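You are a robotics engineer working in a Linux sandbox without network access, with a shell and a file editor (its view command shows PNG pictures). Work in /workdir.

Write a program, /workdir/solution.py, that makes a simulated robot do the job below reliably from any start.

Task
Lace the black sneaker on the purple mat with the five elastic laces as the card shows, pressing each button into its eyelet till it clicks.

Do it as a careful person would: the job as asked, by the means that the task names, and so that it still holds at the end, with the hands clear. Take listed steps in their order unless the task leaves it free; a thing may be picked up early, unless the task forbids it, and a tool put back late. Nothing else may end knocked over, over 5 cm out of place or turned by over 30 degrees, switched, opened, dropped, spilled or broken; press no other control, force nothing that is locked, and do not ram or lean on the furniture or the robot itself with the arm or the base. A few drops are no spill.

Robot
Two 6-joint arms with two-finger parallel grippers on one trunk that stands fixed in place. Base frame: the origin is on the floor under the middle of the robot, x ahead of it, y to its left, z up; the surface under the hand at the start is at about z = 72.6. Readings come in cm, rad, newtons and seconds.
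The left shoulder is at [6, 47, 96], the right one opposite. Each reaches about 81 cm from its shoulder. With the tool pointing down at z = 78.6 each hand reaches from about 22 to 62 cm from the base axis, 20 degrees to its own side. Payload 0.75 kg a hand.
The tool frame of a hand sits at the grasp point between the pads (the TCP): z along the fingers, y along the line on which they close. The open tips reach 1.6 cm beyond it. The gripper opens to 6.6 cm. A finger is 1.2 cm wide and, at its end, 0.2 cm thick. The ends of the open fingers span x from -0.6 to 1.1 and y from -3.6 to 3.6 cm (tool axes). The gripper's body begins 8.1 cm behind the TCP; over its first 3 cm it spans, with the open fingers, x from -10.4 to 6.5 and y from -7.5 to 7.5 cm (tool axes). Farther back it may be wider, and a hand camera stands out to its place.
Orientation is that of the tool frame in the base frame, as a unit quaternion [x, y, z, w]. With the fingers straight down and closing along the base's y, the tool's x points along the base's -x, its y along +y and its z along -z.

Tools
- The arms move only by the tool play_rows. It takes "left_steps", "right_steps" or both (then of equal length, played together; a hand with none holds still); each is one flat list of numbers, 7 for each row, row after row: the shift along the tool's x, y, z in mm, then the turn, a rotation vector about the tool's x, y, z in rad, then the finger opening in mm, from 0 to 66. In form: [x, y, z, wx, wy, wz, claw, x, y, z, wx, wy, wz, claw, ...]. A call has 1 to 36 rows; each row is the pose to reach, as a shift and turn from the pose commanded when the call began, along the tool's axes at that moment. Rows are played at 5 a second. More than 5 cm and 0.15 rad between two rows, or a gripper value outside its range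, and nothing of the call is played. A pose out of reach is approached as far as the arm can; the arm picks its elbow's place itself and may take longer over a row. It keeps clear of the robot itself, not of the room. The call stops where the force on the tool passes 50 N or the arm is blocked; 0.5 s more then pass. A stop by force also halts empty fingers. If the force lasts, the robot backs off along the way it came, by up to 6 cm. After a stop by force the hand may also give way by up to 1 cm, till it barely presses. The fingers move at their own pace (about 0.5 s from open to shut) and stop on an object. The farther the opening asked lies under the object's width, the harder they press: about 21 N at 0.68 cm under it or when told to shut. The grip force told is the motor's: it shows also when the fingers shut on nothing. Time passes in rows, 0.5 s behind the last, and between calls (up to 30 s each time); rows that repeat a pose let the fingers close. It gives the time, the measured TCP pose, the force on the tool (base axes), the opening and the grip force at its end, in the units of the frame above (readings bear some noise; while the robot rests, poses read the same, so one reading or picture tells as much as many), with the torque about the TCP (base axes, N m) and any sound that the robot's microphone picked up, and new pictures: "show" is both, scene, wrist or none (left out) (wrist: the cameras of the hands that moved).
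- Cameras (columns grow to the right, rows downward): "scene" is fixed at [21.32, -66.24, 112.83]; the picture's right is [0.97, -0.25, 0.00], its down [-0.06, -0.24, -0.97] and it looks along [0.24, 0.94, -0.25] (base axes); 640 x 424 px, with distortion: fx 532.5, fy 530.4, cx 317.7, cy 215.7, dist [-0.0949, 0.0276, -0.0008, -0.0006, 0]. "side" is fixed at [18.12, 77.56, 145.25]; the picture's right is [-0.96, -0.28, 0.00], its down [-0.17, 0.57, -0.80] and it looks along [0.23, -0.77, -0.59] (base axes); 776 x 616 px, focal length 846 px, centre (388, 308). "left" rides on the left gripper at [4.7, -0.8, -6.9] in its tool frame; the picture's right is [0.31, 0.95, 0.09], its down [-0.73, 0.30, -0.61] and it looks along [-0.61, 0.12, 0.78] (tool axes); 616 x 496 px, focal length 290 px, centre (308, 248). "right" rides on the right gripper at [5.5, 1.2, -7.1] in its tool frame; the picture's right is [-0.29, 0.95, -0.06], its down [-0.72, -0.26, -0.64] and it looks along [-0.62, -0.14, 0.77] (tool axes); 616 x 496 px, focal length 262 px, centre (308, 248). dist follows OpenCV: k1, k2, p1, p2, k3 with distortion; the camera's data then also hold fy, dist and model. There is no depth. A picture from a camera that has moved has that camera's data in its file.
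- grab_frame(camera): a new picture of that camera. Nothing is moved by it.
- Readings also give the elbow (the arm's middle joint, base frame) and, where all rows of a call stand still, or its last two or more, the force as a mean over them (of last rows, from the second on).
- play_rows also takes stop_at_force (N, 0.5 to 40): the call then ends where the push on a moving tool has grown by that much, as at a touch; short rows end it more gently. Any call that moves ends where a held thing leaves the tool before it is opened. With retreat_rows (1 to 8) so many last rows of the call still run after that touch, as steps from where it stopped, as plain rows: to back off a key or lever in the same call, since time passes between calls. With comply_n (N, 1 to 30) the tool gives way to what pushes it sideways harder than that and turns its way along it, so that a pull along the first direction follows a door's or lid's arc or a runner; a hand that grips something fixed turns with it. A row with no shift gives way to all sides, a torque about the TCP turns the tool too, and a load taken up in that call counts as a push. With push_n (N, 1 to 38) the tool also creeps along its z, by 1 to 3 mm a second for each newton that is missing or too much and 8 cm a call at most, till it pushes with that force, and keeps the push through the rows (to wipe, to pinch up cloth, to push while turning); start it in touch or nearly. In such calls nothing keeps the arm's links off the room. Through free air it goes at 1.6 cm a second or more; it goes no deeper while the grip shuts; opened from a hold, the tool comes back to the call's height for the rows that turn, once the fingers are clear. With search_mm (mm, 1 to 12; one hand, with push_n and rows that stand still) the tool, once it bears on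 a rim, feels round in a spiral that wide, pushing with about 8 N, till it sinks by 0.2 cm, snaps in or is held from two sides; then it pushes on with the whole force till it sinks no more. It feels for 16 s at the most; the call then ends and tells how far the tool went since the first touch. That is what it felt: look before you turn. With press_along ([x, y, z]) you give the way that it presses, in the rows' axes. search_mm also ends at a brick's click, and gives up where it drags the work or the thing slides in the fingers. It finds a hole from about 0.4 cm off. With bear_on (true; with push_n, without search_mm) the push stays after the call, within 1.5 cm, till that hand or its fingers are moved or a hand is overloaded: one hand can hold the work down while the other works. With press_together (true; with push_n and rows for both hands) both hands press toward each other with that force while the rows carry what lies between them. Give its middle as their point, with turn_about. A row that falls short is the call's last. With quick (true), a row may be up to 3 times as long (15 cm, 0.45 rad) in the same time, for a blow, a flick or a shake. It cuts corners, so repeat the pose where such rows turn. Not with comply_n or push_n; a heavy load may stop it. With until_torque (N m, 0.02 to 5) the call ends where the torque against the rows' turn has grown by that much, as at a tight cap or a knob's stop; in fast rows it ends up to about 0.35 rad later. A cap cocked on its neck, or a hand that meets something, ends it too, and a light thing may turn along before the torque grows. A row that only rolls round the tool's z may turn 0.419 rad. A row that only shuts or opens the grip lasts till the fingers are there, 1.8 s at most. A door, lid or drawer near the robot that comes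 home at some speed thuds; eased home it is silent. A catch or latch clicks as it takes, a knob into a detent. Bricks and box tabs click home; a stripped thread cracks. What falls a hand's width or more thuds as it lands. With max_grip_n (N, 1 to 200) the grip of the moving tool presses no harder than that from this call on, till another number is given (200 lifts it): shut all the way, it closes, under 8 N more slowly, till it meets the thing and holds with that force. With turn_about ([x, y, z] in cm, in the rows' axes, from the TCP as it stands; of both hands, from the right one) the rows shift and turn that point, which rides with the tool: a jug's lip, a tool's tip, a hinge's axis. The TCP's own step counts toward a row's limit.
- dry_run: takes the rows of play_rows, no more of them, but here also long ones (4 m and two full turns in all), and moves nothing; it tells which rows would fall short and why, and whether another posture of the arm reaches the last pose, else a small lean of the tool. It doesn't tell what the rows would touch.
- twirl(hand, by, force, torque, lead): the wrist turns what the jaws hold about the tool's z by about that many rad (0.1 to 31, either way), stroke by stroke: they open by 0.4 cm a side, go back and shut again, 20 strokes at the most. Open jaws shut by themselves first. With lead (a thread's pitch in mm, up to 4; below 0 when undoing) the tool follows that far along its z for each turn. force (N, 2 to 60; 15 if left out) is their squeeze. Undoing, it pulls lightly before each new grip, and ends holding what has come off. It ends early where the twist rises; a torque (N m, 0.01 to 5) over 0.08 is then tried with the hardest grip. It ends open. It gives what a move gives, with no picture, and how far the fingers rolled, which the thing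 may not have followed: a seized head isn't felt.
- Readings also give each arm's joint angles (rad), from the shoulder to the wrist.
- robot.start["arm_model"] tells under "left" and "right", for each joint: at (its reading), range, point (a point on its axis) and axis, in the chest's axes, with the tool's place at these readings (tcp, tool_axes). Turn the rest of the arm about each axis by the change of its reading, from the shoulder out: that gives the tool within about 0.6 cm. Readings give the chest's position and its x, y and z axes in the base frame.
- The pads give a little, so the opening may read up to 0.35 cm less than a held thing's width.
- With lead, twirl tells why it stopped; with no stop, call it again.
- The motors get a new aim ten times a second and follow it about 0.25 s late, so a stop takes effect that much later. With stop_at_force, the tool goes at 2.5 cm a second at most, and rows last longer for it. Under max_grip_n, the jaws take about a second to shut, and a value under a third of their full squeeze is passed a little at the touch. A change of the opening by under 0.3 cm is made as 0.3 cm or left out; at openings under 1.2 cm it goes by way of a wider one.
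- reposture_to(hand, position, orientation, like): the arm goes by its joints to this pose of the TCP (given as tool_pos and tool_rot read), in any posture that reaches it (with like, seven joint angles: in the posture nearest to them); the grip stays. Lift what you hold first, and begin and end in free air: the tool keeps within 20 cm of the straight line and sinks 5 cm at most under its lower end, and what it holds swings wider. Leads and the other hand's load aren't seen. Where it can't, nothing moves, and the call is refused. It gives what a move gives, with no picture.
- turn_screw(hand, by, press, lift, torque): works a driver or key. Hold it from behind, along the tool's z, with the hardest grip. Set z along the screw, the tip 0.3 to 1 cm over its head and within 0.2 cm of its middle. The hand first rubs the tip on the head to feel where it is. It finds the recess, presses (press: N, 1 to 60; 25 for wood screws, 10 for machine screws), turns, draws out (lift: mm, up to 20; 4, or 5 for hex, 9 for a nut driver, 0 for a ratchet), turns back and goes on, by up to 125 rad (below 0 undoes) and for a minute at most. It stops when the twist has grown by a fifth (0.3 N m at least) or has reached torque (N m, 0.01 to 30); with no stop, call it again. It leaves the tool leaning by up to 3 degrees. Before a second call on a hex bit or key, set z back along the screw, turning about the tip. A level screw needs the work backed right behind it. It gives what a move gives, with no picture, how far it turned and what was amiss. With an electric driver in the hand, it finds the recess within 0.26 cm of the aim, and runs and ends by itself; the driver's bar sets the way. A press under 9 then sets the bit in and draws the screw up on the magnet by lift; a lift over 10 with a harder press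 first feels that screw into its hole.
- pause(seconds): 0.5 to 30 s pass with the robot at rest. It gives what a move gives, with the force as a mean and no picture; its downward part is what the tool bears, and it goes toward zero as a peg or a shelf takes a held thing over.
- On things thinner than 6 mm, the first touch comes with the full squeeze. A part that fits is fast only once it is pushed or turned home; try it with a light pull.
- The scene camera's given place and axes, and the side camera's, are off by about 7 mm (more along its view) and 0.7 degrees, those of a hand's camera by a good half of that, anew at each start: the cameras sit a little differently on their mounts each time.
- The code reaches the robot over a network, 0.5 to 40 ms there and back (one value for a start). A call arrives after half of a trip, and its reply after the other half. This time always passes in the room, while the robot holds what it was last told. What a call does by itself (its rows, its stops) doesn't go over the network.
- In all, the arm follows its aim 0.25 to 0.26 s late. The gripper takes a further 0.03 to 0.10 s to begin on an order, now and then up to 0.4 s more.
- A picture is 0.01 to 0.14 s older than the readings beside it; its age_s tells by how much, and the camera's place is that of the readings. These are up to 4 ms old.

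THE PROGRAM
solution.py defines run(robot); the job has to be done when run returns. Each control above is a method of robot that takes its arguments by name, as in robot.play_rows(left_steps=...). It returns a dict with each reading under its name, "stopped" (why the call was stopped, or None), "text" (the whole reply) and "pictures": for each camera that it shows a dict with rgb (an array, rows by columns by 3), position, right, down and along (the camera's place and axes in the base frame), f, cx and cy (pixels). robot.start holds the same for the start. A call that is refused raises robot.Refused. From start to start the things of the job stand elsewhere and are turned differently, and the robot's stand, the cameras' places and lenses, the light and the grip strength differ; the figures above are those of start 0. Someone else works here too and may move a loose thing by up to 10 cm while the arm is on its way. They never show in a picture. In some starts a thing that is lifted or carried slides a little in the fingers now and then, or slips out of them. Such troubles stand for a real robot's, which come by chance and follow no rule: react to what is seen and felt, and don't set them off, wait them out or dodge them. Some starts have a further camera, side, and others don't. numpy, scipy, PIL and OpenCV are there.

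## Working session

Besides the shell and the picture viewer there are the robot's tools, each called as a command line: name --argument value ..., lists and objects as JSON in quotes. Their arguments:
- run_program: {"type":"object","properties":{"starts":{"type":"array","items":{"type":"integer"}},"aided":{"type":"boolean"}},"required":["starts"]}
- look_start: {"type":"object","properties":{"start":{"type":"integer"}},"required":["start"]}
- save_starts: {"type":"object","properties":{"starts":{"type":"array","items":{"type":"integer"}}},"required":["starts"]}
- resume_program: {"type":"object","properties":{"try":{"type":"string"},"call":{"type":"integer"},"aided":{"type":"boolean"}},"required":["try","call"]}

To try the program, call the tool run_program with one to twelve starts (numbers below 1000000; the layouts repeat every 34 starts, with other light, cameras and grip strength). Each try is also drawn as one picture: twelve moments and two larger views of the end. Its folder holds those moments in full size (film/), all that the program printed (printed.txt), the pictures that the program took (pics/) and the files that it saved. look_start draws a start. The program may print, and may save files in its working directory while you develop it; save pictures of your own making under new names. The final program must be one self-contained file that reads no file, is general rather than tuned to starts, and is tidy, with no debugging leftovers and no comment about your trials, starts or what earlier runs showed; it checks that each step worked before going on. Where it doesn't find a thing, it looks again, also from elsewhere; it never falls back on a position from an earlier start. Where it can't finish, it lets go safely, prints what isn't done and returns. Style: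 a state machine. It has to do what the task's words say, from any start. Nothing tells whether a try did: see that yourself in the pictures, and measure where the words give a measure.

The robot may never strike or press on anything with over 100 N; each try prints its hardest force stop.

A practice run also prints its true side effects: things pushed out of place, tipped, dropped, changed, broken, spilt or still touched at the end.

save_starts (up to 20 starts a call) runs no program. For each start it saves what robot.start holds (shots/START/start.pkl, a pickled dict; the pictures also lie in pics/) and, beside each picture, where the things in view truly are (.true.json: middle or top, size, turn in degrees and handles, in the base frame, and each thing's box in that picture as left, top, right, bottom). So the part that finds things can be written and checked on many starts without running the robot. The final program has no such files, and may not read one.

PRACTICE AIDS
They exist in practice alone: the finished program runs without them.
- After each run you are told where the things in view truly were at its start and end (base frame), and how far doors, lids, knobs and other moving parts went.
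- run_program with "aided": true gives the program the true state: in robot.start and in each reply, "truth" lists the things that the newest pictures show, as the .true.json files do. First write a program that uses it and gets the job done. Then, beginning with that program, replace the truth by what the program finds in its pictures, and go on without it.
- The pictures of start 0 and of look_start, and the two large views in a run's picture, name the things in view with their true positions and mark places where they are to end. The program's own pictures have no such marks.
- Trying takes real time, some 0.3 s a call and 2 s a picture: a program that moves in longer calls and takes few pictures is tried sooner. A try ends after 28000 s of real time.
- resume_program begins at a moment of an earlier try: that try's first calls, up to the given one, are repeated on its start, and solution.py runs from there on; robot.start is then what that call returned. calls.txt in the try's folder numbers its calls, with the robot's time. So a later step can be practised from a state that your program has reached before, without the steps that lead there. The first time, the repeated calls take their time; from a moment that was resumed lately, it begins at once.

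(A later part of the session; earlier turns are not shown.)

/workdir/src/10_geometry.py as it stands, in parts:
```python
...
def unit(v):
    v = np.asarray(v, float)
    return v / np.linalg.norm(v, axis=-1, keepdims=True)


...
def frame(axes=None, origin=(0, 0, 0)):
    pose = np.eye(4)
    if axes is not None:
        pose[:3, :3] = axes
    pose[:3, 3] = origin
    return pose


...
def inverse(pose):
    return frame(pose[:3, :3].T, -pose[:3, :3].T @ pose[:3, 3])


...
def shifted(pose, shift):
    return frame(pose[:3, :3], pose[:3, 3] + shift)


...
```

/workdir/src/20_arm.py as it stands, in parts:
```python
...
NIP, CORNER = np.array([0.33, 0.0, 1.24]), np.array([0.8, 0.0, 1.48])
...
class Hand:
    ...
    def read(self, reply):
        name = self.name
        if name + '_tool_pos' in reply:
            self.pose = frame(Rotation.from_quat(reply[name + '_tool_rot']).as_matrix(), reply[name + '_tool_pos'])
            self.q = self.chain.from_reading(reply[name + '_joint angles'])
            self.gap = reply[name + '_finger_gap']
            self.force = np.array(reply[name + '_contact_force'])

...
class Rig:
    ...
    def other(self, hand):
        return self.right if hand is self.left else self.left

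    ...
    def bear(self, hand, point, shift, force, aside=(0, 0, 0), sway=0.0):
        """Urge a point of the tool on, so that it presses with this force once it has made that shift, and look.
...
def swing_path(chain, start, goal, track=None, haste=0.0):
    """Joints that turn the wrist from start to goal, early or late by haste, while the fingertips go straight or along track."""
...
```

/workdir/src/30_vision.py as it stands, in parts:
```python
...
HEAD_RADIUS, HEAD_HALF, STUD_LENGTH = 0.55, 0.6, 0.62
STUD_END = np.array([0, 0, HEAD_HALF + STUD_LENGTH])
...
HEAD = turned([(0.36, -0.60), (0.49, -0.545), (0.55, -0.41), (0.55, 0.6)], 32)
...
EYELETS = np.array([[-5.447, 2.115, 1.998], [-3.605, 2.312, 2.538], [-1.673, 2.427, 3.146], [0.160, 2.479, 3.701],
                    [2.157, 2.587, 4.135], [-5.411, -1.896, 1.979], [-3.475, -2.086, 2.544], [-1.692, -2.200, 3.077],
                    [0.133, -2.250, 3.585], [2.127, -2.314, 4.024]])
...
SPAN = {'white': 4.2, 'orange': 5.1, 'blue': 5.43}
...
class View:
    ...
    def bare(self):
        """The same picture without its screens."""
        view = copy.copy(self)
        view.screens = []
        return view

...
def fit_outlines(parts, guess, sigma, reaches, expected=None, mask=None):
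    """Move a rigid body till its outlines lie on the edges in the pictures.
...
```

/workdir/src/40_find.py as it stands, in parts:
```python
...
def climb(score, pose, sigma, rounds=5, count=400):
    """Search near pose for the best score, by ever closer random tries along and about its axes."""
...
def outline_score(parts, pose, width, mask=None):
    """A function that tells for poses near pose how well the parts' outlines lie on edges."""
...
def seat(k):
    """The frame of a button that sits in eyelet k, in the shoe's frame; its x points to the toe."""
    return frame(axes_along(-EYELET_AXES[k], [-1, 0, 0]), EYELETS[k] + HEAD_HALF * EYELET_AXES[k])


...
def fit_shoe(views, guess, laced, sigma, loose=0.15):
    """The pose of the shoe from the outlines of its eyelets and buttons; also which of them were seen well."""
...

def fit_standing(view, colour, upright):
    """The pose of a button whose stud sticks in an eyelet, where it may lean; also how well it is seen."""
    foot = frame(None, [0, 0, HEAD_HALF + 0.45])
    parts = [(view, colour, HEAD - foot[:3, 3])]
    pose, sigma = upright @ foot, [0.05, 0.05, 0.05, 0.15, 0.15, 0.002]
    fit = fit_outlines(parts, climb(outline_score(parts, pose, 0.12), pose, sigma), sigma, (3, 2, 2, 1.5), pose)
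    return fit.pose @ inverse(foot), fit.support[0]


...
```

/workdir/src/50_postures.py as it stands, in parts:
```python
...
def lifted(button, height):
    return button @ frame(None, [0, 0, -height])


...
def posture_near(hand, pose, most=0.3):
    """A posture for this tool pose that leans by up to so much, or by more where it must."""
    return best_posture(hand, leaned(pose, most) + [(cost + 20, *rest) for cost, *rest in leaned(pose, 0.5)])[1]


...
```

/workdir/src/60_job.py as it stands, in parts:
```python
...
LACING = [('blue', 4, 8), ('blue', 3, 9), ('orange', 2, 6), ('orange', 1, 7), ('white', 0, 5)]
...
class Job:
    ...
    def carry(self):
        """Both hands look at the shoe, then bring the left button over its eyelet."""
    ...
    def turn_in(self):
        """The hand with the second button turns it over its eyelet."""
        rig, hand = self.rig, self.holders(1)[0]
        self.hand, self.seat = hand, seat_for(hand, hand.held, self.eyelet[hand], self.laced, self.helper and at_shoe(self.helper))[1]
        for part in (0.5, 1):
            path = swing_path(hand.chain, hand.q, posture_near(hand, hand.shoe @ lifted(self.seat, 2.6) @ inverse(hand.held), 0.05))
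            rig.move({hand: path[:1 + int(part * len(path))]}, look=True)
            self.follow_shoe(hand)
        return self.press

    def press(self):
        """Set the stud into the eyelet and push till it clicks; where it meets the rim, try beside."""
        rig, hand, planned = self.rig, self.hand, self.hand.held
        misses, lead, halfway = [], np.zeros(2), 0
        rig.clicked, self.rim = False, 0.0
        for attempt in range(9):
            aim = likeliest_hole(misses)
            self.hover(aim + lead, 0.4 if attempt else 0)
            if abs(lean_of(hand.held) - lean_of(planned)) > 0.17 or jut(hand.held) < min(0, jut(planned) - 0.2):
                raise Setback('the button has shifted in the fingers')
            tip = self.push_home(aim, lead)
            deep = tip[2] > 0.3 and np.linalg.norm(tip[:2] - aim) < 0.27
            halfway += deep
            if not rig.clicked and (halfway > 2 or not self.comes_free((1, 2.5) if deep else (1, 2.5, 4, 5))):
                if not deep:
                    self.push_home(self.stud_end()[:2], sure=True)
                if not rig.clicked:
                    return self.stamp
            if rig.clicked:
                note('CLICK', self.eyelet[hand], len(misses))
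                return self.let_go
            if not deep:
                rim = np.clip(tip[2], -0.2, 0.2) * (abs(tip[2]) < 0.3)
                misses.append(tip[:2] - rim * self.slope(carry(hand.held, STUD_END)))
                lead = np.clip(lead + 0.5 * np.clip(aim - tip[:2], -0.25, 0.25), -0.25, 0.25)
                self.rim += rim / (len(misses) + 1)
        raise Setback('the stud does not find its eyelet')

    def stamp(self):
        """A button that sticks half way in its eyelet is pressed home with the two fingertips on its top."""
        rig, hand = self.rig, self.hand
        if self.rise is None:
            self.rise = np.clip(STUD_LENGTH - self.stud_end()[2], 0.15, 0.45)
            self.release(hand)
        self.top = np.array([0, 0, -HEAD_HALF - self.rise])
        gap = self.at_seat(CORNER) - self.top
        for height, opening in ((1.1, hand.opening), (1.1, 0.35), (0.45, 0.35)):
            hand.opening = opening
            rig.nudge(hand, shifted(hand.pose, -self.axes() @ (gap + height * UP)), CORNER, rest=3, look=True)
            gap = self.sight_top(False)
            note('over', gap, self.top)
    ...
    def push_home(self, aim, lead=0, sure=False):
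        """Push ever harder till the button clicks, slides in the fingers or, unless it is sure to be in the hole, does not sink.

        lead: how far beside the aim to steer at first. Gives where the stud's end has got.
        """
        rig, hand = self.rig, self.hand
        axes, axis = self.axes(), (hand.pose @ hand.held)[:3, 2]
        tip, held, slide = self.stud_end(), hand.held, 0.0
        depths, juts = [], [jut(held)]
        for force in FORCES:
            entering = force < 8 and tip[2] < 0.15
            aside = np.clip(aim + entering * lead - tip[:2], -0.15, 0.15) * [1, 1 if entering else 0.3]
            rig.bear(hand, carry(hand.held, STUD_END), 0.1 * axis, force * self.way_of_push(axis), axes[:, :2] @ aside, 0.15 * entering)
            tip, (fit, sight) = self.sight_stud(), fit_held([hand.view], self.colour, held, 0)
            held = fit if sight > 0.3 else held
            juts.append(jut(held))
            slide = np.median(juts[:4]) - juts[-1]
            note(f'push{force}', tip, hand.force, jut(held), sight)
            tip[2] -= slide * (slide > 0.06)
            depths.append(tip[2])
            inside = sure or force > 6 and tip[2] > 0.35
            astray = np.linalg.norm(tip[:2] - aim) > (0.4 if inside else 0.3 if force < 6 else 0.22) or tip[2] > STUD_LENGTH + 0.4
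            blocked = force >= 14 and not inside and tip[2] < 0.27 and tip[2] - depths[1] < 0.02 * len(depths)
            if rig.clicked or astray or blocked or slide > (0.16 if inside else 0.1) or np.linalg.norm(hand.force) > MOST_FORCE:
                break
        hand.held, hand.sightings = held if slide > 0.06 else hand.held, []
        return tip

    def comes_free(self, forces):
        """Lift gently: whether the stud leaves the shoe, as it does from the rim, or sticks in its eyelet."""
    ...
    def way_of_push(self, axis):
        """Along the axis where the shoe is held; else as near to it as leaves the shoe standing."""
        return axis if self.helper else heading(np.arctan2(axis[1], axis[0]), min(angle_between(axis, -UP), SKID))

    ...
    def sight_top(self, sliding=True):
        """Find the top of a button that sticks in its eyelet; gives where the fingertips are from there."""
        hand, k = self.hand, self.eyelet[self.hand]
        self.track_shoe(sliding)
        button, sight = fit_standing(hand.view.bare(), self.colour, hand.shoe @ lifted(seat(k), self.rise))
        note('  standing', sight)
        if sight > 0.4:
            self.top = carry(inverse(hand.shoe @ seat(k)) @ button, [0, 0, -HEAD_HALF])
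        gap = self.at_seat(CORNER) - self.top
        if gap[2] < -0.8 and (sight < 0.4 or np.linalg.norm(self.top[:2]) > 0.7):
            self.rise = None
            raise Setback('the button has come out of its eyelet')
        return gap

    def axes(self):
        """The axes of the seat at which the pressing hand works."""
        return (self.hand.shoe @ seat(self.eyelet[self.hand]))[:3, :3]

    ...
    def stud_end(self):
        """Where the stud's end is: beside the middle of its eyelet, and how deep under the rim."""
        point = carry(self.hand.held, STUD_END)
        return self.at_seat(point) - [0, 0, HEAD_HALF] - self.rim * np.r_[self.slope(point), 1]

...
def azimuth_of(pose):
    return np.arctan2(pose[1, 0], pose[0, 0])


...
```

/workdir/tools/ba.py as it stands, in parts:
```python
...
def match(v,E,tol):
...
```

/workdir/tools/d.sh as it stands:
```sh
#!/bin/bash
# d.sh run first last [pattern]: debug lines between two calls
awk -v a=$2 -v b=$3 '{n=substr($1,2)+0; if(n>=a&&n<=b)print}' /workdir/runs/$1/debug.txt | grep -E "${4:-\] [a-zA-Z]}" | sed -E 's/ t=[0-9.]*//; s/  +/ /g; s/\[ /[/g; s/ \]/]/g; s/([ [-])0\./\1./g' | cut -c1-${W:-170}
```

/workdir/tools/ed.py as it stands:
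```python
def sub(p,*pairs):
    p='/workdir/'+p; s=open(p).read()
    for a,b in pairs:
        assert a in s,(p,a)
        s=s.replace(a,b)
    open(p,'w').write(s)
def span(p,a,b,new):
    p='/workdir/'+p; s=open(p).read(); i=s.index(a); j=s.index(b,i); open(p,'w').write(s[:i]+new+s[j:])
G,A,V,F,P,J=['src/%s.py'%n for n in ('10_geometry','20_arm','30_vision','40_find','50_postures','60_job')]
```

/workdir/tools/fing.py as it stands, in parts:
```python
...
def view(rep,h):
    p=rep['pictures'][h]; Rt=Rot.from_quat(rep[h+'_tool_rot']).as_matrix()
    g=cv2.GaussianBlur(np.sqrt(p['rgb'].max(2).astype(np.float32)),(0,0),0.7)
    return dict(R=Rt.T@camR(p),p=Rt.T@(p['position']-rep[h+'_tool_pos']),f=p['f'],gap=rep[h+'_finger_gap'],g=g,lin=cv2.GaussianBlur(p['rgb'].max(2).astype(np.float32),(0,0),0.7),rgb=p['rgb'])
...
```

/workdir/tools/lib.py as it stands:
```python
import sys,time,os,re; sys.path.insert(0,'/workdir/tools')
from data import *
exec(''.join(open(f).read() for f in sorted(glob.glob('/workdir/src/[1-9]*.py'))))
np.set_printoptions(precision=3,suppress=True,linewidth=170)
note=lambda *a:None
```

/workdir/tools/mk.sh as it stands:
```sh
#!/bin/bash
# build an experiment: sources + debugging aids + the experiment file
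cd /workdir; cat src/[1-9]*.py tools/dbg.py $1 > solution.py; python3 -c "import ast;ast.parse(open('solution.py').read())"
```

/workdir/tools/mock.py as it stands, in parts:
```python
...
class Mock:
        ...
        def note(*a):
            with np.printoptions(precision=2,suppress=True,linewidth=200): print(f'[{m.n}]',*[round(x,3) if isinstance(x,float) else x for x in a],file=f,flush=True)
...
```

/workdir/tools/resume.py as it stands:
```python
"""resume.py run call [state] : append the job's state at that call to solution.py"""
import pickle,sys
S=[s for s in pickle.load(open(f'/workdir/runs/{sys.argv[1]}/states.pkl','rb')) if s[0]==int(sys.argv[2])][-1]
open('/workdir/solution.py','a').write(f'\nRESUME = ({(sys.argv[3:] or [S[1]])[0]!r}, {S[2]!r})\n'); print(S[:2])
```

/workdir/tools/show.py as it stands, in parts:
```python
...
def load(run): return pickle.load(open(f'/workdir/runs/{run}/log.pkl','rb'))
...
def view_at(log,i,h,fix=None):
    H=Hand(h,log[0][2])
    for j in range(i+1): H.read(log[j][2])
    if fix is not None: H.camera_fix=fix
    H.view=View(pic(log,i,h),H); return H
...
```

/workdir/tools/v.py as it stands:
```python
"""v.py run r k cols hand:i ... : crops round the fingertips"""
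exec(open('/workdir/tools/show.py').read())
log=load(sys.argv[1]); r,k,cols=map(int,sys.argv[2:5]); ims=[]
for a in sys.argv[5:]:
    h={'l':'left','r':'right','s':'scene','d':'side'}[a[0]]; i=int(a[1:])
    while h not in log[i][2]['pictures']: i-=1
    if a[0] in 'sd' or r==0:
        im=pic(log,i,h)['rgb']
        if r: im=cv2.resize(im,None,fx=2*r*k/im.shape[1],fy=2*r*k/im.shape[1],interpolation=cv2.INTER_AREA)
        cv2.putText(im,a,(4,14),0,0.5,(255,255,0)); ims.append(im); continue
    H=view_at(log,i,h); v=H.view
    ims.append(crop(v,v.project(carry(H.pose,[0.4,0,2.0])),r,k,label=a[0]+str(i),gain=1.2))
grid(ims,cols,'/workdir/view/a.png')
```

View /workdir/view/a.png

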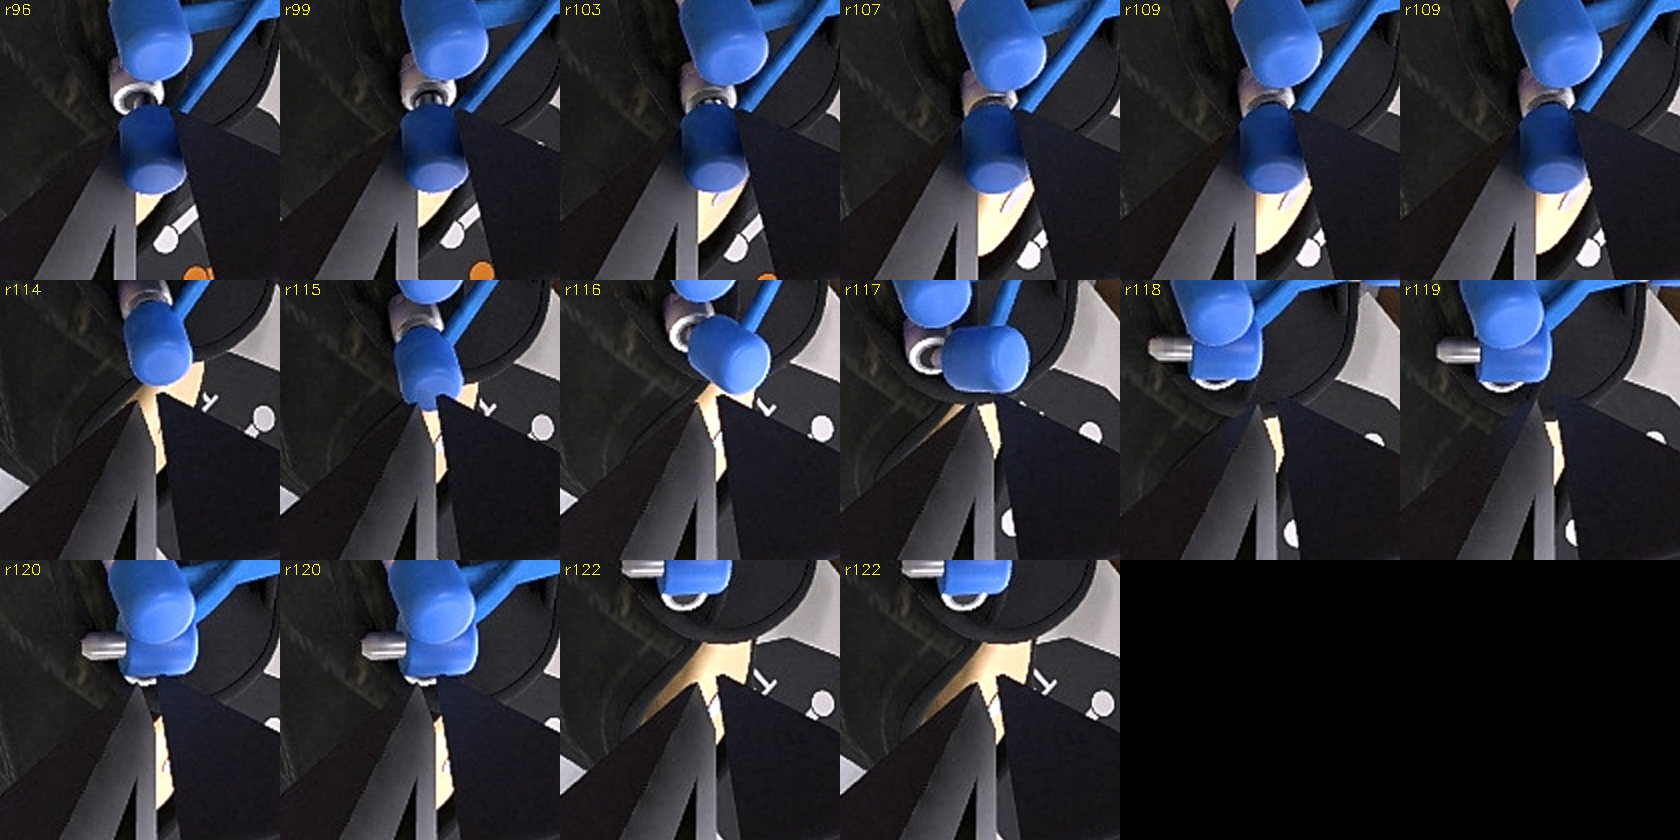

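```bash
cd /workdir && cat > tools/t_deep.py <<'EOF'
import re,sys,glob,numpy as np
for d in sorted(sum([glob.glob(f'/workdir/runs/{a}*') for a in sys.argv[1:]],[])):
    P=[]; ev=[]; out=[]
    for l in open(d+'/debug.txt'):
        m=re.match(r'\[(\d+) t=\S+\] (\S+)(.*)',l)
        if not m: continue
        V=lambda k=0: np.array([float(x) for x in re.findall(r'\[([-\d. e]*)\]',m[3])[k].split()])
        if m[2]=='push2': P=[]
        if m[2].startswith('push'): P.append((int(m[2][4:]),V(),V(1),float(m[3].split()[-2])))
        if m[2]=='lift':
            if P:
                f,t,F,j=P[-1]; sl=np.median([p[3] for p in P[:4]])-j
                ev.append('%s: f%d (%.2f %.2f %.2f) sl%.2f'%(m[1],f,*t,sl) if f>10 and t[2]-sl>0.27 else 'x'); P=[]
            if ev[-1]!='x': ev[-1]+=' ^%.2f'%float(m[3].split()[1])
        if m[2]=='SETBACK': ev.append('!')
        if m[2]=='CLICK':
            if any(len(e)>1 for e in ev): print(d.split('start')[-1],'k'+m[3].split()[0],'|'.join(ev),'->','stamp' if 'stamp' in m[3] or not P else P[-1][0])
            ev=[]
EOF
python3 tools/t_deep.py 031 032 033 | sed -E 's/([ (^l-])0\./\1./g'
```

```text
100 k3 102: f42 (-.12 .01 .66) sl.05 ^.05 ^.03 ^.01 ^.02 -> stamp
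72 k8 53: f22 (.08 -.08 .89) sl.35 ^.00 ^.00 ^.01 ^.06 -> stamp
75 k8 x|x|!|x|100: f18 (-.02 -.09 .68) sl.23 ^-.02 ^.11 ^.68|x|!|133: f38 (.10 -.09 .47) sl.07 ^.03 ^.07 ^.69|154: f42 (-.03 -.01 .40) sl.02 ^.04 ^.48 -> stamp
75 k2 269: f14 (.11 .03 1.01) sl.18 ^.70|x|293: f38 (-.06 -.13 .55) sl-.03 ^.34 ^.80|307: f18 (.26 .09 1.25) sl-.13 ^.18 ^.44|! -> 10
94 k8 x|x|!|x|93: f38 (-.01 .01 .39) sl-.02 ^.06 ^.09 ^.09 ^.09 -> stamp
99 k9 x|x|134: f34 (.00 -.12 .58) sl.22 ^-.01 ^-.01 ^-.00 ^.01 -> stamp
99 k6 209: f42 (-.20 -.02 .71) sl.01 ^-.01 ^-.02 ^-.03 ^-.01 -> stamp
116 k9 105: f42 (.13 -.13 .54) sl.11 ^-.01 ^.00 -> stamp
123 k0 287: f18 (-.33 -.26 .45) sl-.02 ^-.02 ^-.00 ^.03 ^-.04 -> 26
```

```bash
cd /workdir && grep -E "identify left|help" runs/033_start124/debug.txt | cut -c1-90; W=110 tools/d.sh 033_start124 38 84 '\] (STATE|push|stamp|lift|over|SETB|help|steady|CLICK)'
```

```text
[23 t=64.2] identify left 4 [-1.08  1.46  0.89 -0.02  0.04  0.02] [0, 1, 2, 3, 4, 5, 6, 7,
[33 t=80.8] help 0.77 1.202
[93 t=197.7] identify left 4 [-0.42 -0.36 -0.23  0.01  0.   -0.01] [0, 1, 2, 3, 4, 6, 7, 8
[103 t=214.6] help 1.808 1.808
[145 t=308.2] identify left 4 [-0.14 -0.3  -0.14 -0.   -0.01  0.  ] [0, 1, 2, 3, 4, 5, 6, 
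[190 t=406.0] identify left 4 [-0.08 -0.18 -0.08  0.01 -0.02  0.01] [0, 1, 2, 3, 4, 6, 7, 
[241 t=509.6] identify left 4 [-0.58 -1.43 -0.12  0.02  0.01  0.21] [0, 2, 3, 4, 5, 6, 7, 
[42] push2 [.19 .02 -.] [-5.1 -2.4 2.7] .229 .428
[43] push6 [.12 -.02 .05] [-.7 -1.8 6.8] .181 .467
[44] push10 [.09 -.08 .03] [-1.4 -3.1 11.7] .181 .452
[45] push14 [.02 -.07 .09] [-1.8 -4.8 13.8] .181 .455
[46] lift 1 -.003 [6.9 8.6 -2.7]
[47] lift 2.5 .383 [4.3 3.9 -2.1]
[51] push2 [.18 -.13 -.02] [-3.1 -2.5 5.7] .205 .435
[52] push6 [.12 -.2 .02] [-7.1 -4.9 9.1] .157 .372
[53] lift 1 .052 [5.9 7.6 -1.7]
[54] lift 2.5 .359 [4.4 3.6 -2.2]
[58] push2 [.02 .04 .04] [-5.3 -6.4 4.6] .188 .413
[59] push6 [-.02 -.02 .12] [-3. -3.7 9.2] .188 .458
[60] push10 [-.05 .02 .26] [-5.1 -4.4 12.] .188 .437
[61] push14 [-.08 .04 .33] [-9.9 -11.6 18.4] .213 .44
[62] push18 [-.04 -.02 .29] [-8. -10.7 20.7] .188 .453
[63] push22 [-.12 .11 .48] [-9.7 -14.6 21.5] .213 .404
[64] push26 [-.09 .1 .53] [-7. -14.9 23.1] .188 .443
[65] push30 [-.07 .14 .6] [-4.9 -11.6 23.6] .164 .495
[66] push34 [-.08 .16 .77] [-8.7 -18.1 28.1] .14 .484
[66] CLICK 8 2
[66] STATE let_go
[74] STATE choose
[74] STATE pick
[83] STATE offer
```

```bash
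cd /workdir && W=120 tools/d.sh 033_start124 190 222 '\] (STATE|push|stamp|lift|over|SETB|help|steady|CLICK|follow|touch)|shoe right' | tail -42; python3 tools/v.py 033_start124 70 2 5 r204 r206 r208 r210 r211 r212 r213 r214 r215 r216
```

```text
[191] follow right [-.07 .16 -.09 .02 -.01 .] [0, 1, 2, 5, 6] [] 1.969 2.94
[192] follow left [.09 -.01 -.06 -.01 .01 -.01] [0, 1, 2, 3, 4, 5, 6, 7] [8] 3.05 5.762
[192] follow right [-.09 .08 -.09 . . .01] [0, 1, 2, 5, 6, 9] [] 2.78 4.002
[192] STATE press
[195] touch [.21 .07] [.36 .04 -.16]
[196] touch [-.21 -.16] [.12 -.22 -.37]
[197] touch [-.04 -.03] [.12 -.06 -.17]
[198] push2 [.08 -.06 .01] [-1.8 .3 4.9] .28 .565
[199] push6 [.05 -.01 .14] [-3.9 2.7 7.4] .256 .524
[200] push10 [.01 .03 .5] [-4. 5. 10.6] .28 .551
[200] CLICK 1 0
[200] STATE let_go
[204] STATE turn_in
[205] follow right [.5 .05 .48 .02 -.01 .02] [0, 1, 2, 3, 4, 5, 6, 8, 9] [] 3.459 6.085
[206] follow right [. -.94 .12 .03 .01 .2] [1, 3, 4, 5, 6, 7] [] 2.135 4.481
[206] STATE press
[207] shoe right [-.16 .03 -.08 -. . .] [3, 4, 5, 6, 7, 8] [1]
[208] shoe right [-.06 .03 -.09 .01 .01 .] [1, 3, 4, 5, 6, 7] [2, 9]
[209] shoe right [. .04 . . . .] [1, 3, 4, 6, 7] [2, 8]
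[209] touch [.02 -.09] [.21 .01 -.2]
[210] shoe right [-.03 -.03 -. -. . .] [1, 3, 4, 5, 6] [2, 8]
[210] touch [.02 .03] [.19 .13 -.18]
[211] shoe right [.05 .04 . . . .] [1, 3, 4, 6, 7] [2, 5, 8, 9]
[211] push2 [.09 -.15 -.11] [-4.2 -3.5 4.1] .115 .57
[212] shoe right [.04 -.01 . . . .] [1, 3, 4, 6] [2, 8, 9]
[212] push6 [.06 -.04 .1] [-1.3 -.8 6.2] .068 .563
[213] shoe right [-.02 .01 . . . .] [1, 3, 4, 6] [2, 5, 8, 9]
[213] push10 [.01 -.01 .23] [-4.1 -6.3 11.3] .115 .556
[214] shoe right [-.01 .01 . . . .] [1, 3, 4, 6] [2, 5, 8, 9]
[214] push14 [.01 -.03 .29] [-4. -6.8 13.4] .115 .593
[215] shoe right [.02 -.01 -. -. . -.] [1, 3, 4, 6] [2, 8, 9]
[215] push18 [. -.02 .32] [-5.8 -7.1 17.9] .115 .558
[216] shoe right [.04 .01 . . . .] [1, 3, 4, 6] [2, 8, 9]
[216] push22 [.02 -.05 .43] [-2.7 -4.1 20.3] .115 .534
[217] shoe right [-.04 .01 -. . . .] [1, 3, 4, 6] [2, 8, 9]
[217] push26 [-.05 -.05 .45] [-6.8 -8.6 23.2] .139 .52
[218] shoe right [.02 -. -. . . -.] [1, 3, 4, 5, 6] [2, 8, 9]
[218] push30 [-.02 -.04 .6] [-6. -13.2 25.3] .068 .481
[218] CLICK 7 0
[218] STATE let_go
[222] STATE choose
[222] STATE pick
```

View /workdir/view/a.png

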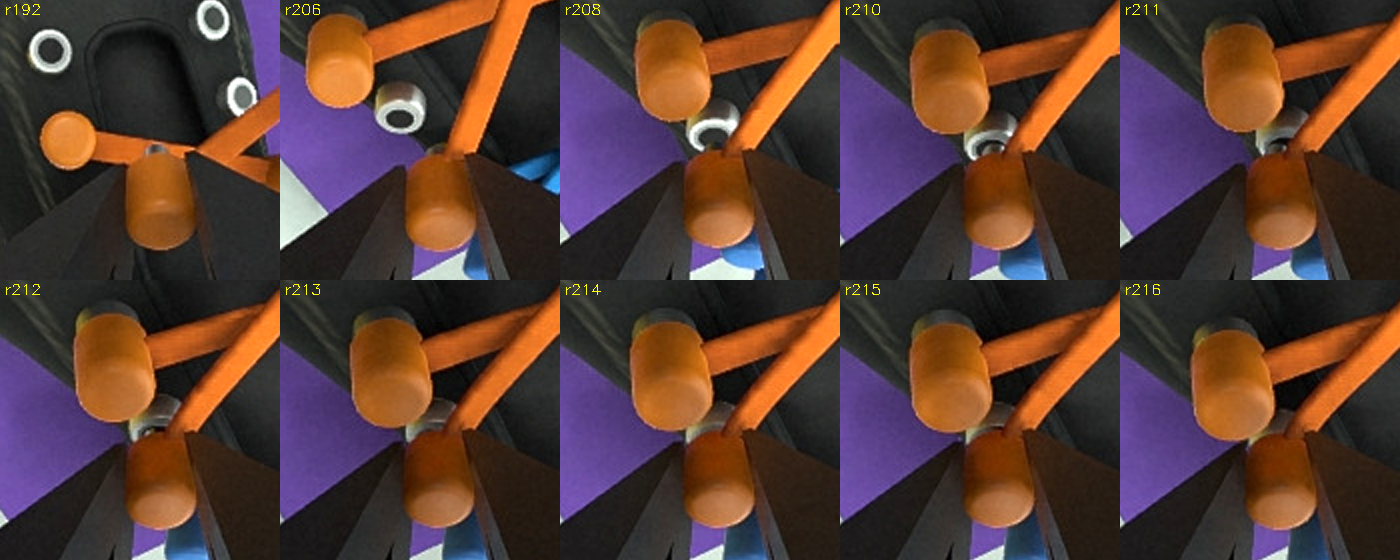

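```bash
cd /workdir && W=120 tools/d.sh 033_start124 33 41 'STATE|steady|follow|shoe right'; cat > tools/t_pull.py <<'EOF'
"""band stretch at the ends of turn_in, shoe turn per lace"""
exec(open('/workdir/tools/show.py').read())
for d in sorted(sum([glob.glob(f'/workdir/runs/{a}*') for a in sys.argv[1:]],[])):
    run=d.split('/')[-1]; S=pickle.load(open(d+'/states.pkl','rb')); out=[]; first=None
    for s,e in zip(S,S[1:]):
        _,job,_,hands=pickle.loads(e[2])
        if s[1]=='carry' and e[1]=='press':
            P=hands[1]['shoe']; first=P if first is None else first
            w=np.linalg.norm((inverse(P)@hands[1]['pose']@hands[1]['held']-seat(job['eyelet']['@left']))[:3,3])-SPAN[job['colour']]
            out.append('| %.1f %d w%.1f'%(np.linalg.norm((P-first)[:2,3]),np.degrees(azimuth_of(P)-azimuth_of(first)),w))
        if s[1]=='turn_in' and e[1]=='press':
            h=hands[1]; out.append('s%.1f'%(np.linalg.norm((inverse(h['shoe'])@h['pose']@h['held']-seat(job['eyelet']['@left']))[:3,3])-SPAN[job['colour']]))
    print(run[9:],*out)
print([round(np.linalg.norm((seat(a)-seat(b))[:3,3])-SPAN[c],2) for c,a,b in LACING])
EOF
python3 tools/t_pull.py 033 032_start137
```

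```text
[33] STATE let_go
[33] STATE steady
[34] steady [-11.9 17.8 9.6]
[34] STATE turn_in
[35] follow right [-.68 .48 -.15 .03 .01 .02] [6, 7, 8, 9] [] 1.211 .393
[36] follow right [-.02 .64 .27 .02 -. -.01] [6, 8, 9] [] 1.304 1.139
[36] STATE press
[37] shoe right [.02 -.01 .03 . . .] [6, 7, 8, 9] []
[38] shoe right [-. -.03 .03 -. . -.] [6, 7, 8] []
[39] shoe right [.08 .1 . -. -. -.] [6, 7] []
[40] shoe right [-.07 -.14 -. . . -.01] [6, 7] []
[41] shoe right [-.01 -.01 . -. . -.] [6, 7] []
137 | 0.0 0 w0.1 s2.3 | 0.2 0 w0.1 s2.3 | 0.7 0 w0.0 s1.3 | 1.1 0 w0.1 s1.7 | 1.1 0 w0.5 s1.5
118 | 0.0 0 w-0.1 s1.2 | 0.2 0 w0.0 s1.8 | 0.2 0 w-0.4 s1.0 | 0.3 0 w0.1 s1.6 | 0.2 0 w0.0 s1.0
119 | 0.0 0 w0.1 s1.8 | 0.1 0 w0.0 s1.6 | 0.3 0 w-0.1 s1.0 | 0.3 0 w0.1 s1.3 | 0.3 0 w0.7 s1.0
120 | 0.0 0 w-0.1 s1.4 | 0.4 0 w0.1 s1.6 | 0.0 0 w-0.2 s0.9 | 0.1 0 w-0.0 s1.2 | 0.5 -1 w0.8 s0.8
121 | 0.0 0 w0.0 s1.7 | 0.1 0 w0.1 s1.4 | 0.5 0 w-0.3 s0.3 | 0.8 0 w0.0 s1.4 | 1.2 0 w0.5 s0.4
122 | 0.0 0 w0.1 s1.9 | 0.2 0 w0.3 s1.6 | 0.6 0 w-0.2 s0.9 | 0.8 0 w-0.0 s0.9 | 1.2 0 w0.9 s0.7
123 | 0.0 0 w0.0 s1.3 | 0.2 0 w-0.0 s1.4 | 0.7 0 w-0.1 s0.3 | 0.8 0 w0.2 s1.2 | 0.9 0 w0.3 s0.3
124 | 0.0 0 w0.2 s2.5 | 0.3 0 w0.0 s2.2 | 0.6 0 w0.0 s1.4 | 1.0 0 w0.6 s0.4 | 2.2 12 w0.8 s0.1
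125 | 0.0 0 w0.2 s1.5 | 0.1 0 w0.2 s1.4 | 0.3 0 w-0.2 s0.8 | 0.4 0 w0.1 s1.4 | 0.5 0 w0.7 s0.9
126 | 0.0 0 w-0.0 s1.6 | 0.1 0 w-0.0 s1.6 | 0.5 0 w-0.0 s1.0 | 0.8 0 w0.1 s1.1 | 1.2 0 w0.6 s0.7
127 | 0.0 0 w0.1 s1.3 | 0.2 0 w0.1 s1.6
135 | 0.0 0 w0.1 s2.1 | 0.1 0 w-0.2 s2.1 | 0.2 0 w-0.1 s1.1 | 0.3 0 w0.1 s1.5 | 0.4 0 w0.7 s1.1
171 | 0.0 0 w0.1 s2.2 | 0.4 0 w0.2 s2.5 | 0.6 0 w0.5 s1.5 | 0.7 0 w0.3 s1.8 | 0.1 0 w0.8 s1.4
[np.float64(0.45), np.float64(0.37), np.float64(0.1), np.float64(0.15), np.float64(-0.0)]
```

```bash
cd /workdir && cat > tools/t_rise.py <<'EOF'
exec(open('/workdir/tools/show.py').read())
for d in sorted(sum([glob.glob(f'/workdir/runs/{a}*') for a in sys.argv[1:]],[])):
    run=d.split('/')[-1]; S=pickle.load(open(d+'/states.pkl','rb'))
    for p,s,e in zip(S,S[1:],S[2:]):
        if s[1]!='stamp' or p[1]!='press': continue
        log=load(run); _,job,_,hands=pickle.loads(s[2]); n=job['hand'][1:]; h=hands[n=='right']; k=job['eyelet']['@'+n]; shoe=h['shoe']; out=[]
        for l in open(d+'/debug.txt'):
            m=re.match(r'\[(\d+) t=\S+\] (over|touch|stamp\d+)(.*)',l)
            if not m or not s[0]<int(m[1])<=e[0]: continue
            V=lambda k=0: np.array([float(x) for x in re.findall(r'\[([-\d. e]*)\]',m[3])[k].split()])
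            H=view_at(log,int(m[1]),n,h['camera_fix']); v=H.view
            v.screens=[((inverse(H.pose)@shoe@lifted(seat(k),0.1))[:3,3],1.05)]
            f=fit_shoe([v],shoe,job['laced'],[.2]*3+[.015]*3 if m[2]=='over' else [0.2, 0.2, 0.005, 0.001, 0.001, 0.015],0.2); shoe=f.pose if f.seen else shoe
            if not out: out.append('assumed %.2f:'%(-V(1)[2]-.6))
            if m[2] in('stamp4','stamp8'): out.append('[%.2f]'%(-HEAD_HALF-carry(inverse(shoe@seat(k))@H.pose,CORNER)[2])); continue
            if m[2][0]=='s': continue
            foot = frame(None, [0, 0, HEAD_HALF + 0.45]); parts = [(v.bare(), job['colour'], HEAD - foot[:3, 3])]
            pose, sigma = shoe@lifted(seat(k),0.3) @ foot, [0.04, 0.04, 0.15, 0.15, 0.15, 0.002]
            fit = fit_outlines(parts, climb(outline_score(parts, pose, 0.12), pose, sigma), sigma, (3, 2, 2, 1.5), pose)
            b=inverse(shoe@seat(k))@fit.pose@inverse(foot); out.append('%s%.2f'%(m[2][0],-b[2,3]))
        print(run[9:],k,*out)
EOF
python3 tools/t_rise.py 031 032 033
```

```text
100 3 assumed 0.17: o0.32 o0.28 o0.21 t0.25 [0.31] [0.26]
72 8 assumed 0.17: o0.36 o0.35 o0.33 t0.34 [0.23] [0.21]
75 8 assumed 0.32: o0.40 o0.36 o0.32 t0.34 t0.32 [0.31] [0.01]
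75 2
94 8 assumed 0.24: o0.22 o0.22 o0.35 t0.41 t0.39 t0.42 t0.38 t0.40 [0.40] [0.39]
99 9 assumed 0.30: o0.31 o0.22 o0.27 t0.29 t0.31 [0.40] [0.39]
99 6 assumed 0.14: o0.17 o0.13 o0.21 t0.24 t0.22 t0.23 [0.27] [0.26]
99 5 assumed 0.35: o0.40 o0.39 o0.37 t0.41 t0.37 t0.37 t0.42 [0.45] [0.36]
116 9 assumed 0.13: o0.24 o0.23 o0.20 t0.19 t0.21 [0.13] [0.16]
127 9 assumed 0.29: o0.40 o0.41 o0.34 t0.42 t0.23 t0.29 t0.05 [-0.32]
171 5 assumed 0.40: o0.48 o0.45 o0.48 t0.48 t0.47 [0.42] [0.38]
```

```bash
cd /workdir && python3 tools/v.py 031_start75 55 2 8 r95 r97 r99 r101 r123 r127 r132 r134 l265 l267 l268 l269 l283 l292 l304 l306; W=90 tools/d.sh 031_start75 95 99 'push';  W=90 tools/d.sh 031_start75 264 268 'push'
```

```text
[95] push2 [.02 .01 -.12] [-4. -4.1 5.5] .079 .353
[96] push6 [-.01 -.11 .11] [-4.2 -5.6 7.8] .055 .346
[97] push10 [-.12 .02 .24] [-5.5 -8. 13.5] .104 .377
[98] push14 [-.06 -.03 .47] [-5.2 -9.3 13.9] .03 .326
[99] push18 [-.02 -.09 .68] [-8.1 -11.5 17.1] -.167 .389
[265] push2 [.18 .02 .12] [-1.9 2.5 2.6] .272 .466
[266] push6 [.17 .07 .61] [. -2. 4.8] .296 .464
[267] push10 [.12 .06 .76] [-7. 10.8 14.4] .247 .423
[268] push14 [.11 .03 1.01] [-2.8 2.8 17.2] .077 .378
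```

View /workdir/view/a.png

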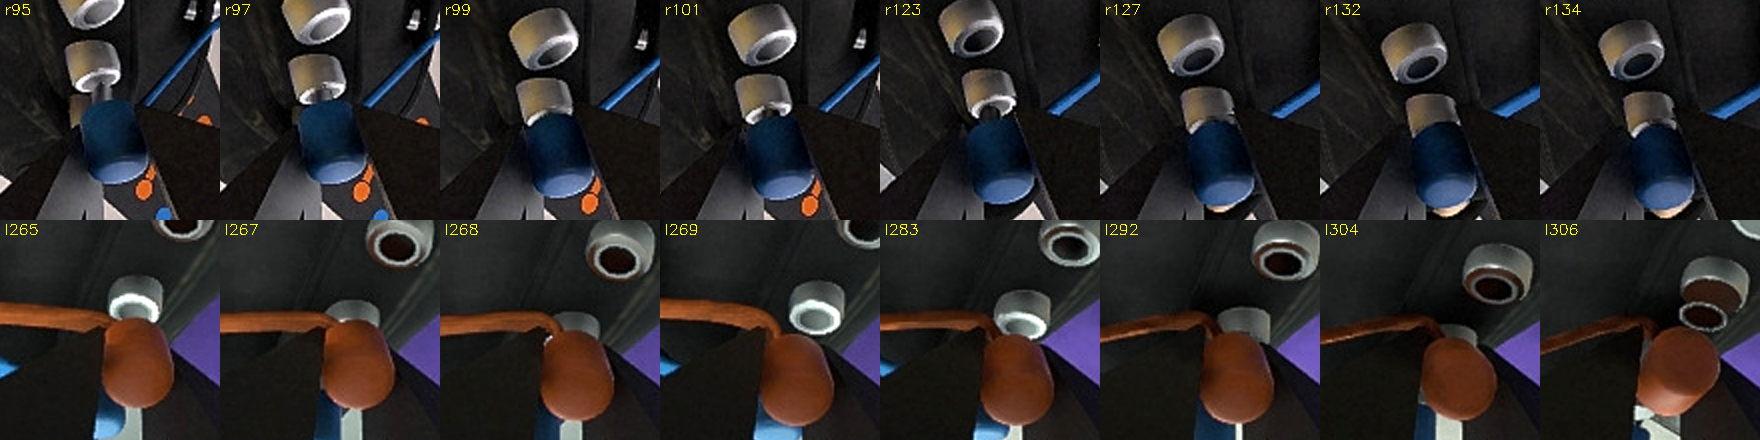

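```bash
cd /workdir && cat > /tmp/e.py <<'EOF'
exec(open('/workdir/tools/ed.py').read())
sub(J,("""            if not rig.clicked and (halfway > 2 or not self.comes_free((1, 2.5) if deep else (1, 2.5, 4, 5))):
                if not deep:
                    self.push_home(self.stud_end()[:2], sure=True)
""","""            if not rig.clicked and not self.comes_free((1, 2.5) if deep and halfway > 1 else (1, 2.5, 4, 5)):
                self.push_home(self.stud_end()[:2], sure=True)
"""),
("""            rig.bear(hand, carry(hand.held, STUD_END), 0.1 * axis, force * self.way_of_push(axis), axes[:, :2] @ aside, 0.15 * entering)
""","""            sway = 0.15 if entering else 0.2 if force > 24 else 0
            rig.bear(hand, carry(hand.held, STUD_END), 0.1 * axis, force * self.way_of_push(axis), axes[:, :2] @ aside, sway)
"""),
("""        button, sight = fit_standing(hand.view.bare(), self.colour, hand.shoe @ lifted(seat(k), self.rise))
        note('  standing', sight)
        if sight > 0.4:
            self.top = carry(inverse(hand.shoe @ seat(k)) @ button, [0, 0, -HEAD_HALF])
""","""        button, sight = fit_standing(hand.view.bare(), self.colour, hand.shoe @ lifted(seat(k), self.rise), 0.05 if sliding else 0.15)
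        note('  standing', sight)
        if sight > 0.4:
            button = inverse(hand.shoe @ seat(k)) @ button
            self.top, self.rise = carry(button, [0, 0, -HEAD_HALF]), np.clip(-button[2, 3], 0.1, 0.55)
"""),
("""        for part in (0.5, 1):
            path = swing_path(hand.chain, hand.q, posture_near(hand, hand.shoe @ lifted(self.seat, 2.6) @ inverse(hand.held), 0.05))
""","""        band = (EYELETS[self.eyelet[rig.other(hand)]] - EYELETS[self.eyelet[hand]]) * [1, 1, 0]
        over = shifted(lifted(self.seat, 2.6), (0.3 if self.helper else 0.9) * unit(band))
        for part in (0.5, 1):
            path = swing_path(hand.chain, hand.q, posture_near(hand, hand.shoe @ over @ inverse(hand.held), 0.05))
"""),
("The hand with the second button turns it over its eyelet.","The hand with the second button turns it over its eyelet, a little short of it, lest the band pull the shoe."),
("self.rise = np.clip(STUD_LENGTH - self.stud_end()[2], 0.15, 0.45)","self.rise = np.clip(STUD_LENGTH - self.stud_end()[2], 0.25, 0.45)"))
sub(F,("def fit_standing(view, colour, upright):","def fit_standing(view, colour, upright, play=0.05):"),
("where it may lean; also how well it is seen.","where it may lean and has so much play along it; also how well it is seen."),
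("[0.05, 0.05, 0.05, 0.15, 0.15, 0.002]","[0.045, 0.045, play, 0.15, 0.15, 0.002]"))
EOF
python3 /tmp/e.py; cat tools/x3.py tools/x4.py; grep -n "STATE press" runs/032_start116/debug.txt runs/031_start100/debug.txt runs/031_start99/debug.txt | cut -d'[' -f2 | cut -d' ' -f1 | tr '\n' ' '; tools/mk.sh tools/x3.py && python3 tools/resume.py 033_start127 91
```

```text
MOST_SETBACKS = 4
Job.let_go = lambda self: None
MOST_SETBACKS = 4
Job.choose = lambda self: None
26 42 77 88 145 165 206 220 253 283 26 49 85 122 224 238 275 290 329 343 26 51 89 101 177 193 248 263 298 315 (91, 'press')
```

resume_program --try "033_start127" --call 91

```text
start 127: the program ran to its end; ended at 234 s after 16 calls; force stops 0; side effects: blue lace a is still touched; blue lace b is still touched; blue lace is still touched; picture: runs/034_start127/film.png
truly, at the start (base frame, cm): white elastic lace middle [42.1, 15.9, 75.3]; white lace button middle [41.7, 18.0, 75.1], turned -80.0 degrees; white lace button middle [42.5, 13.8, 75.1], turned -80.0 degrees; orange elastic lace middle [35.2, 14.7, 75.3]; orange lace button middle [34.7, 17.2, 75.1], turned -80.0 degrees; orange lace button middle [35.7, 12.1, 75.1], turned -80.0 degrees; orange elastic lace middle [45.5, 16.5, 75.3]; orange lace button middle [45.1, 19.0, 75.1], turned -80.0 degrees; orange lace button middle [46.0, 14.0, 75.1], turned -80.0 degrees; blue elastic lace middle [49.0, 17.1, 75.3]; blue lace button middle [48.5, 19.8, 75.1], turned -80.0 degrees; blue lace button middle [49.5, 14.5, 75.1], turned -80.0 degrees; blue elastic lace middle [38.6, 15.3, 75.3]; blue lace button middle [38.2, 18.0, 75.1], turned -80.0 degrees; blue lace button middle [39.1, 12.6, 75.1], turned -80.0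 degrees; lasted sneaker middle [42.3, 0.5, 78.6], turned -170.0 degrees
truly, at the end (base frame, cm): white elastic lace middle [42.1, 16.0, 75.3]; white lace button middle [41.8, 18.0, 75.1], turned -80.0 degrees; white lace button middle [42.5, 13.9, 75.1], turned -80.0 degrees; orange elastic lace middle [35.2, 14.8, 75.3]; orange lace button middle [34.8, 17.3, 75.1], turned -80.0 degrees; orange lace button middle [35.7, 12.3, 75.1], turned -80.0 degrees; orange elastic lace middle [45.6, 16.6, 75.3]; orange lace button middle [45.2, 19.1, 75.1], turned -80.0 degrees; orange lace button middle [46.0, 14.0, 75.1], turned -80.0 degrees; blue elastic lace middle [43.5, 0.3, 82.7]; blue lace button middle [42.2, 2.7, 82.3], turned -57.0 degrees; blue lace button middle [45.0, -2.0, 82.7], turned 48.0 degrees; blue elastic lace middle [43.6, 0.5, 82.6]; blue lace button middle [44.1, 3.2, 82.8], turned -48.0 degrees; blue lace button middle [43.0, -2.2, 82.3], turned 82.0 degrees; lasted sneaker middle [42.5, 0.3, 78.6], turned -170.0 degrees
Not done: the blue lace from left eyelet 4 to right eyelet 5, counted from the toe.
Not done: the orange lace from left eyelet 3 to right eyelet 2, counted from the toe.
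Not done: the orange lace from left eyelet 2 to right eyelet 3, counted from the toe.
Not done: the white lace from left eyelet 1 to right eyelet 1, counted from the toe.
```

```bash
cd /workdir && ls && ls tools src && cat tools/mk.sh tools/final.sh tools/x0.py && wc -l src/*
```

```text
old
pics
runs
shots
solution.py
src
start0
tools
view
src:
10_geometry.py
20_arm.py
30_vision.py
40_find.py
50_postures.py
60_job.py

tools:
ba.py
base.py
d.sh
data.py
dbg.py
det0.py
drift.py
e1.py
e2.py
e3.py
e4.py
e5.py
e6.py
e7.py
e8.py
e9.py
ed.py
final.sh
fing.py
hs.py
kin.py
lag.py
lib.py
mk.sh
mock.py
mont.py
overview.py
plot.py
pr.py
reach.py
resume.py
rings.py
show.py
st.py
t1.py
t2.py
t3.py
t4.py
t5.py
t6.py
t7.py
t8.py
t_cal.py
t_click.py
t_col.py
t_deep.py
t_drag.py
t_far.py
t_find.py
t_hang.py
t_held.py
t_hold2.py
t_lean.py
t_path.py
t_pick.py
t_plan.py
t_pull.py
t_rise.py
t_room.py
t_shoe.py
t_swing.py
t_turn.py
tr.py
tt.py
v.py
x0.py
x1.py
x2.py
x3.py
x4.py
#!/bin/bash
# build an experiment: sources + debugging aids + the experiment file
cd /workdir; cat src/[1-9]*.py tools/dbg.py $1 > solution.py; python3 -c "import ast;ast.parse(open('solution.py').read())"
#!/bin/bash
# build the final program: the sources without the notes
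cd /workdir; cat src/[1-9]*.py | grep -v -E '^\s*note\(' | python3 -c "import sys;print(sys.stdin.read().rstrip())" > solution.py; python3 -c "import ast;ast.parse(open('solution.py').read())"; grep -c note solution.py; wc solution.py
MOST_SETBACKS = 6
   93 src/10_geometry.py
  329 src/20_arm.py
  236 src/30_vision.py
  279 src/40_find.py
  147 src/50_postures.py
  684 src/60_job.py
 1768 total
```

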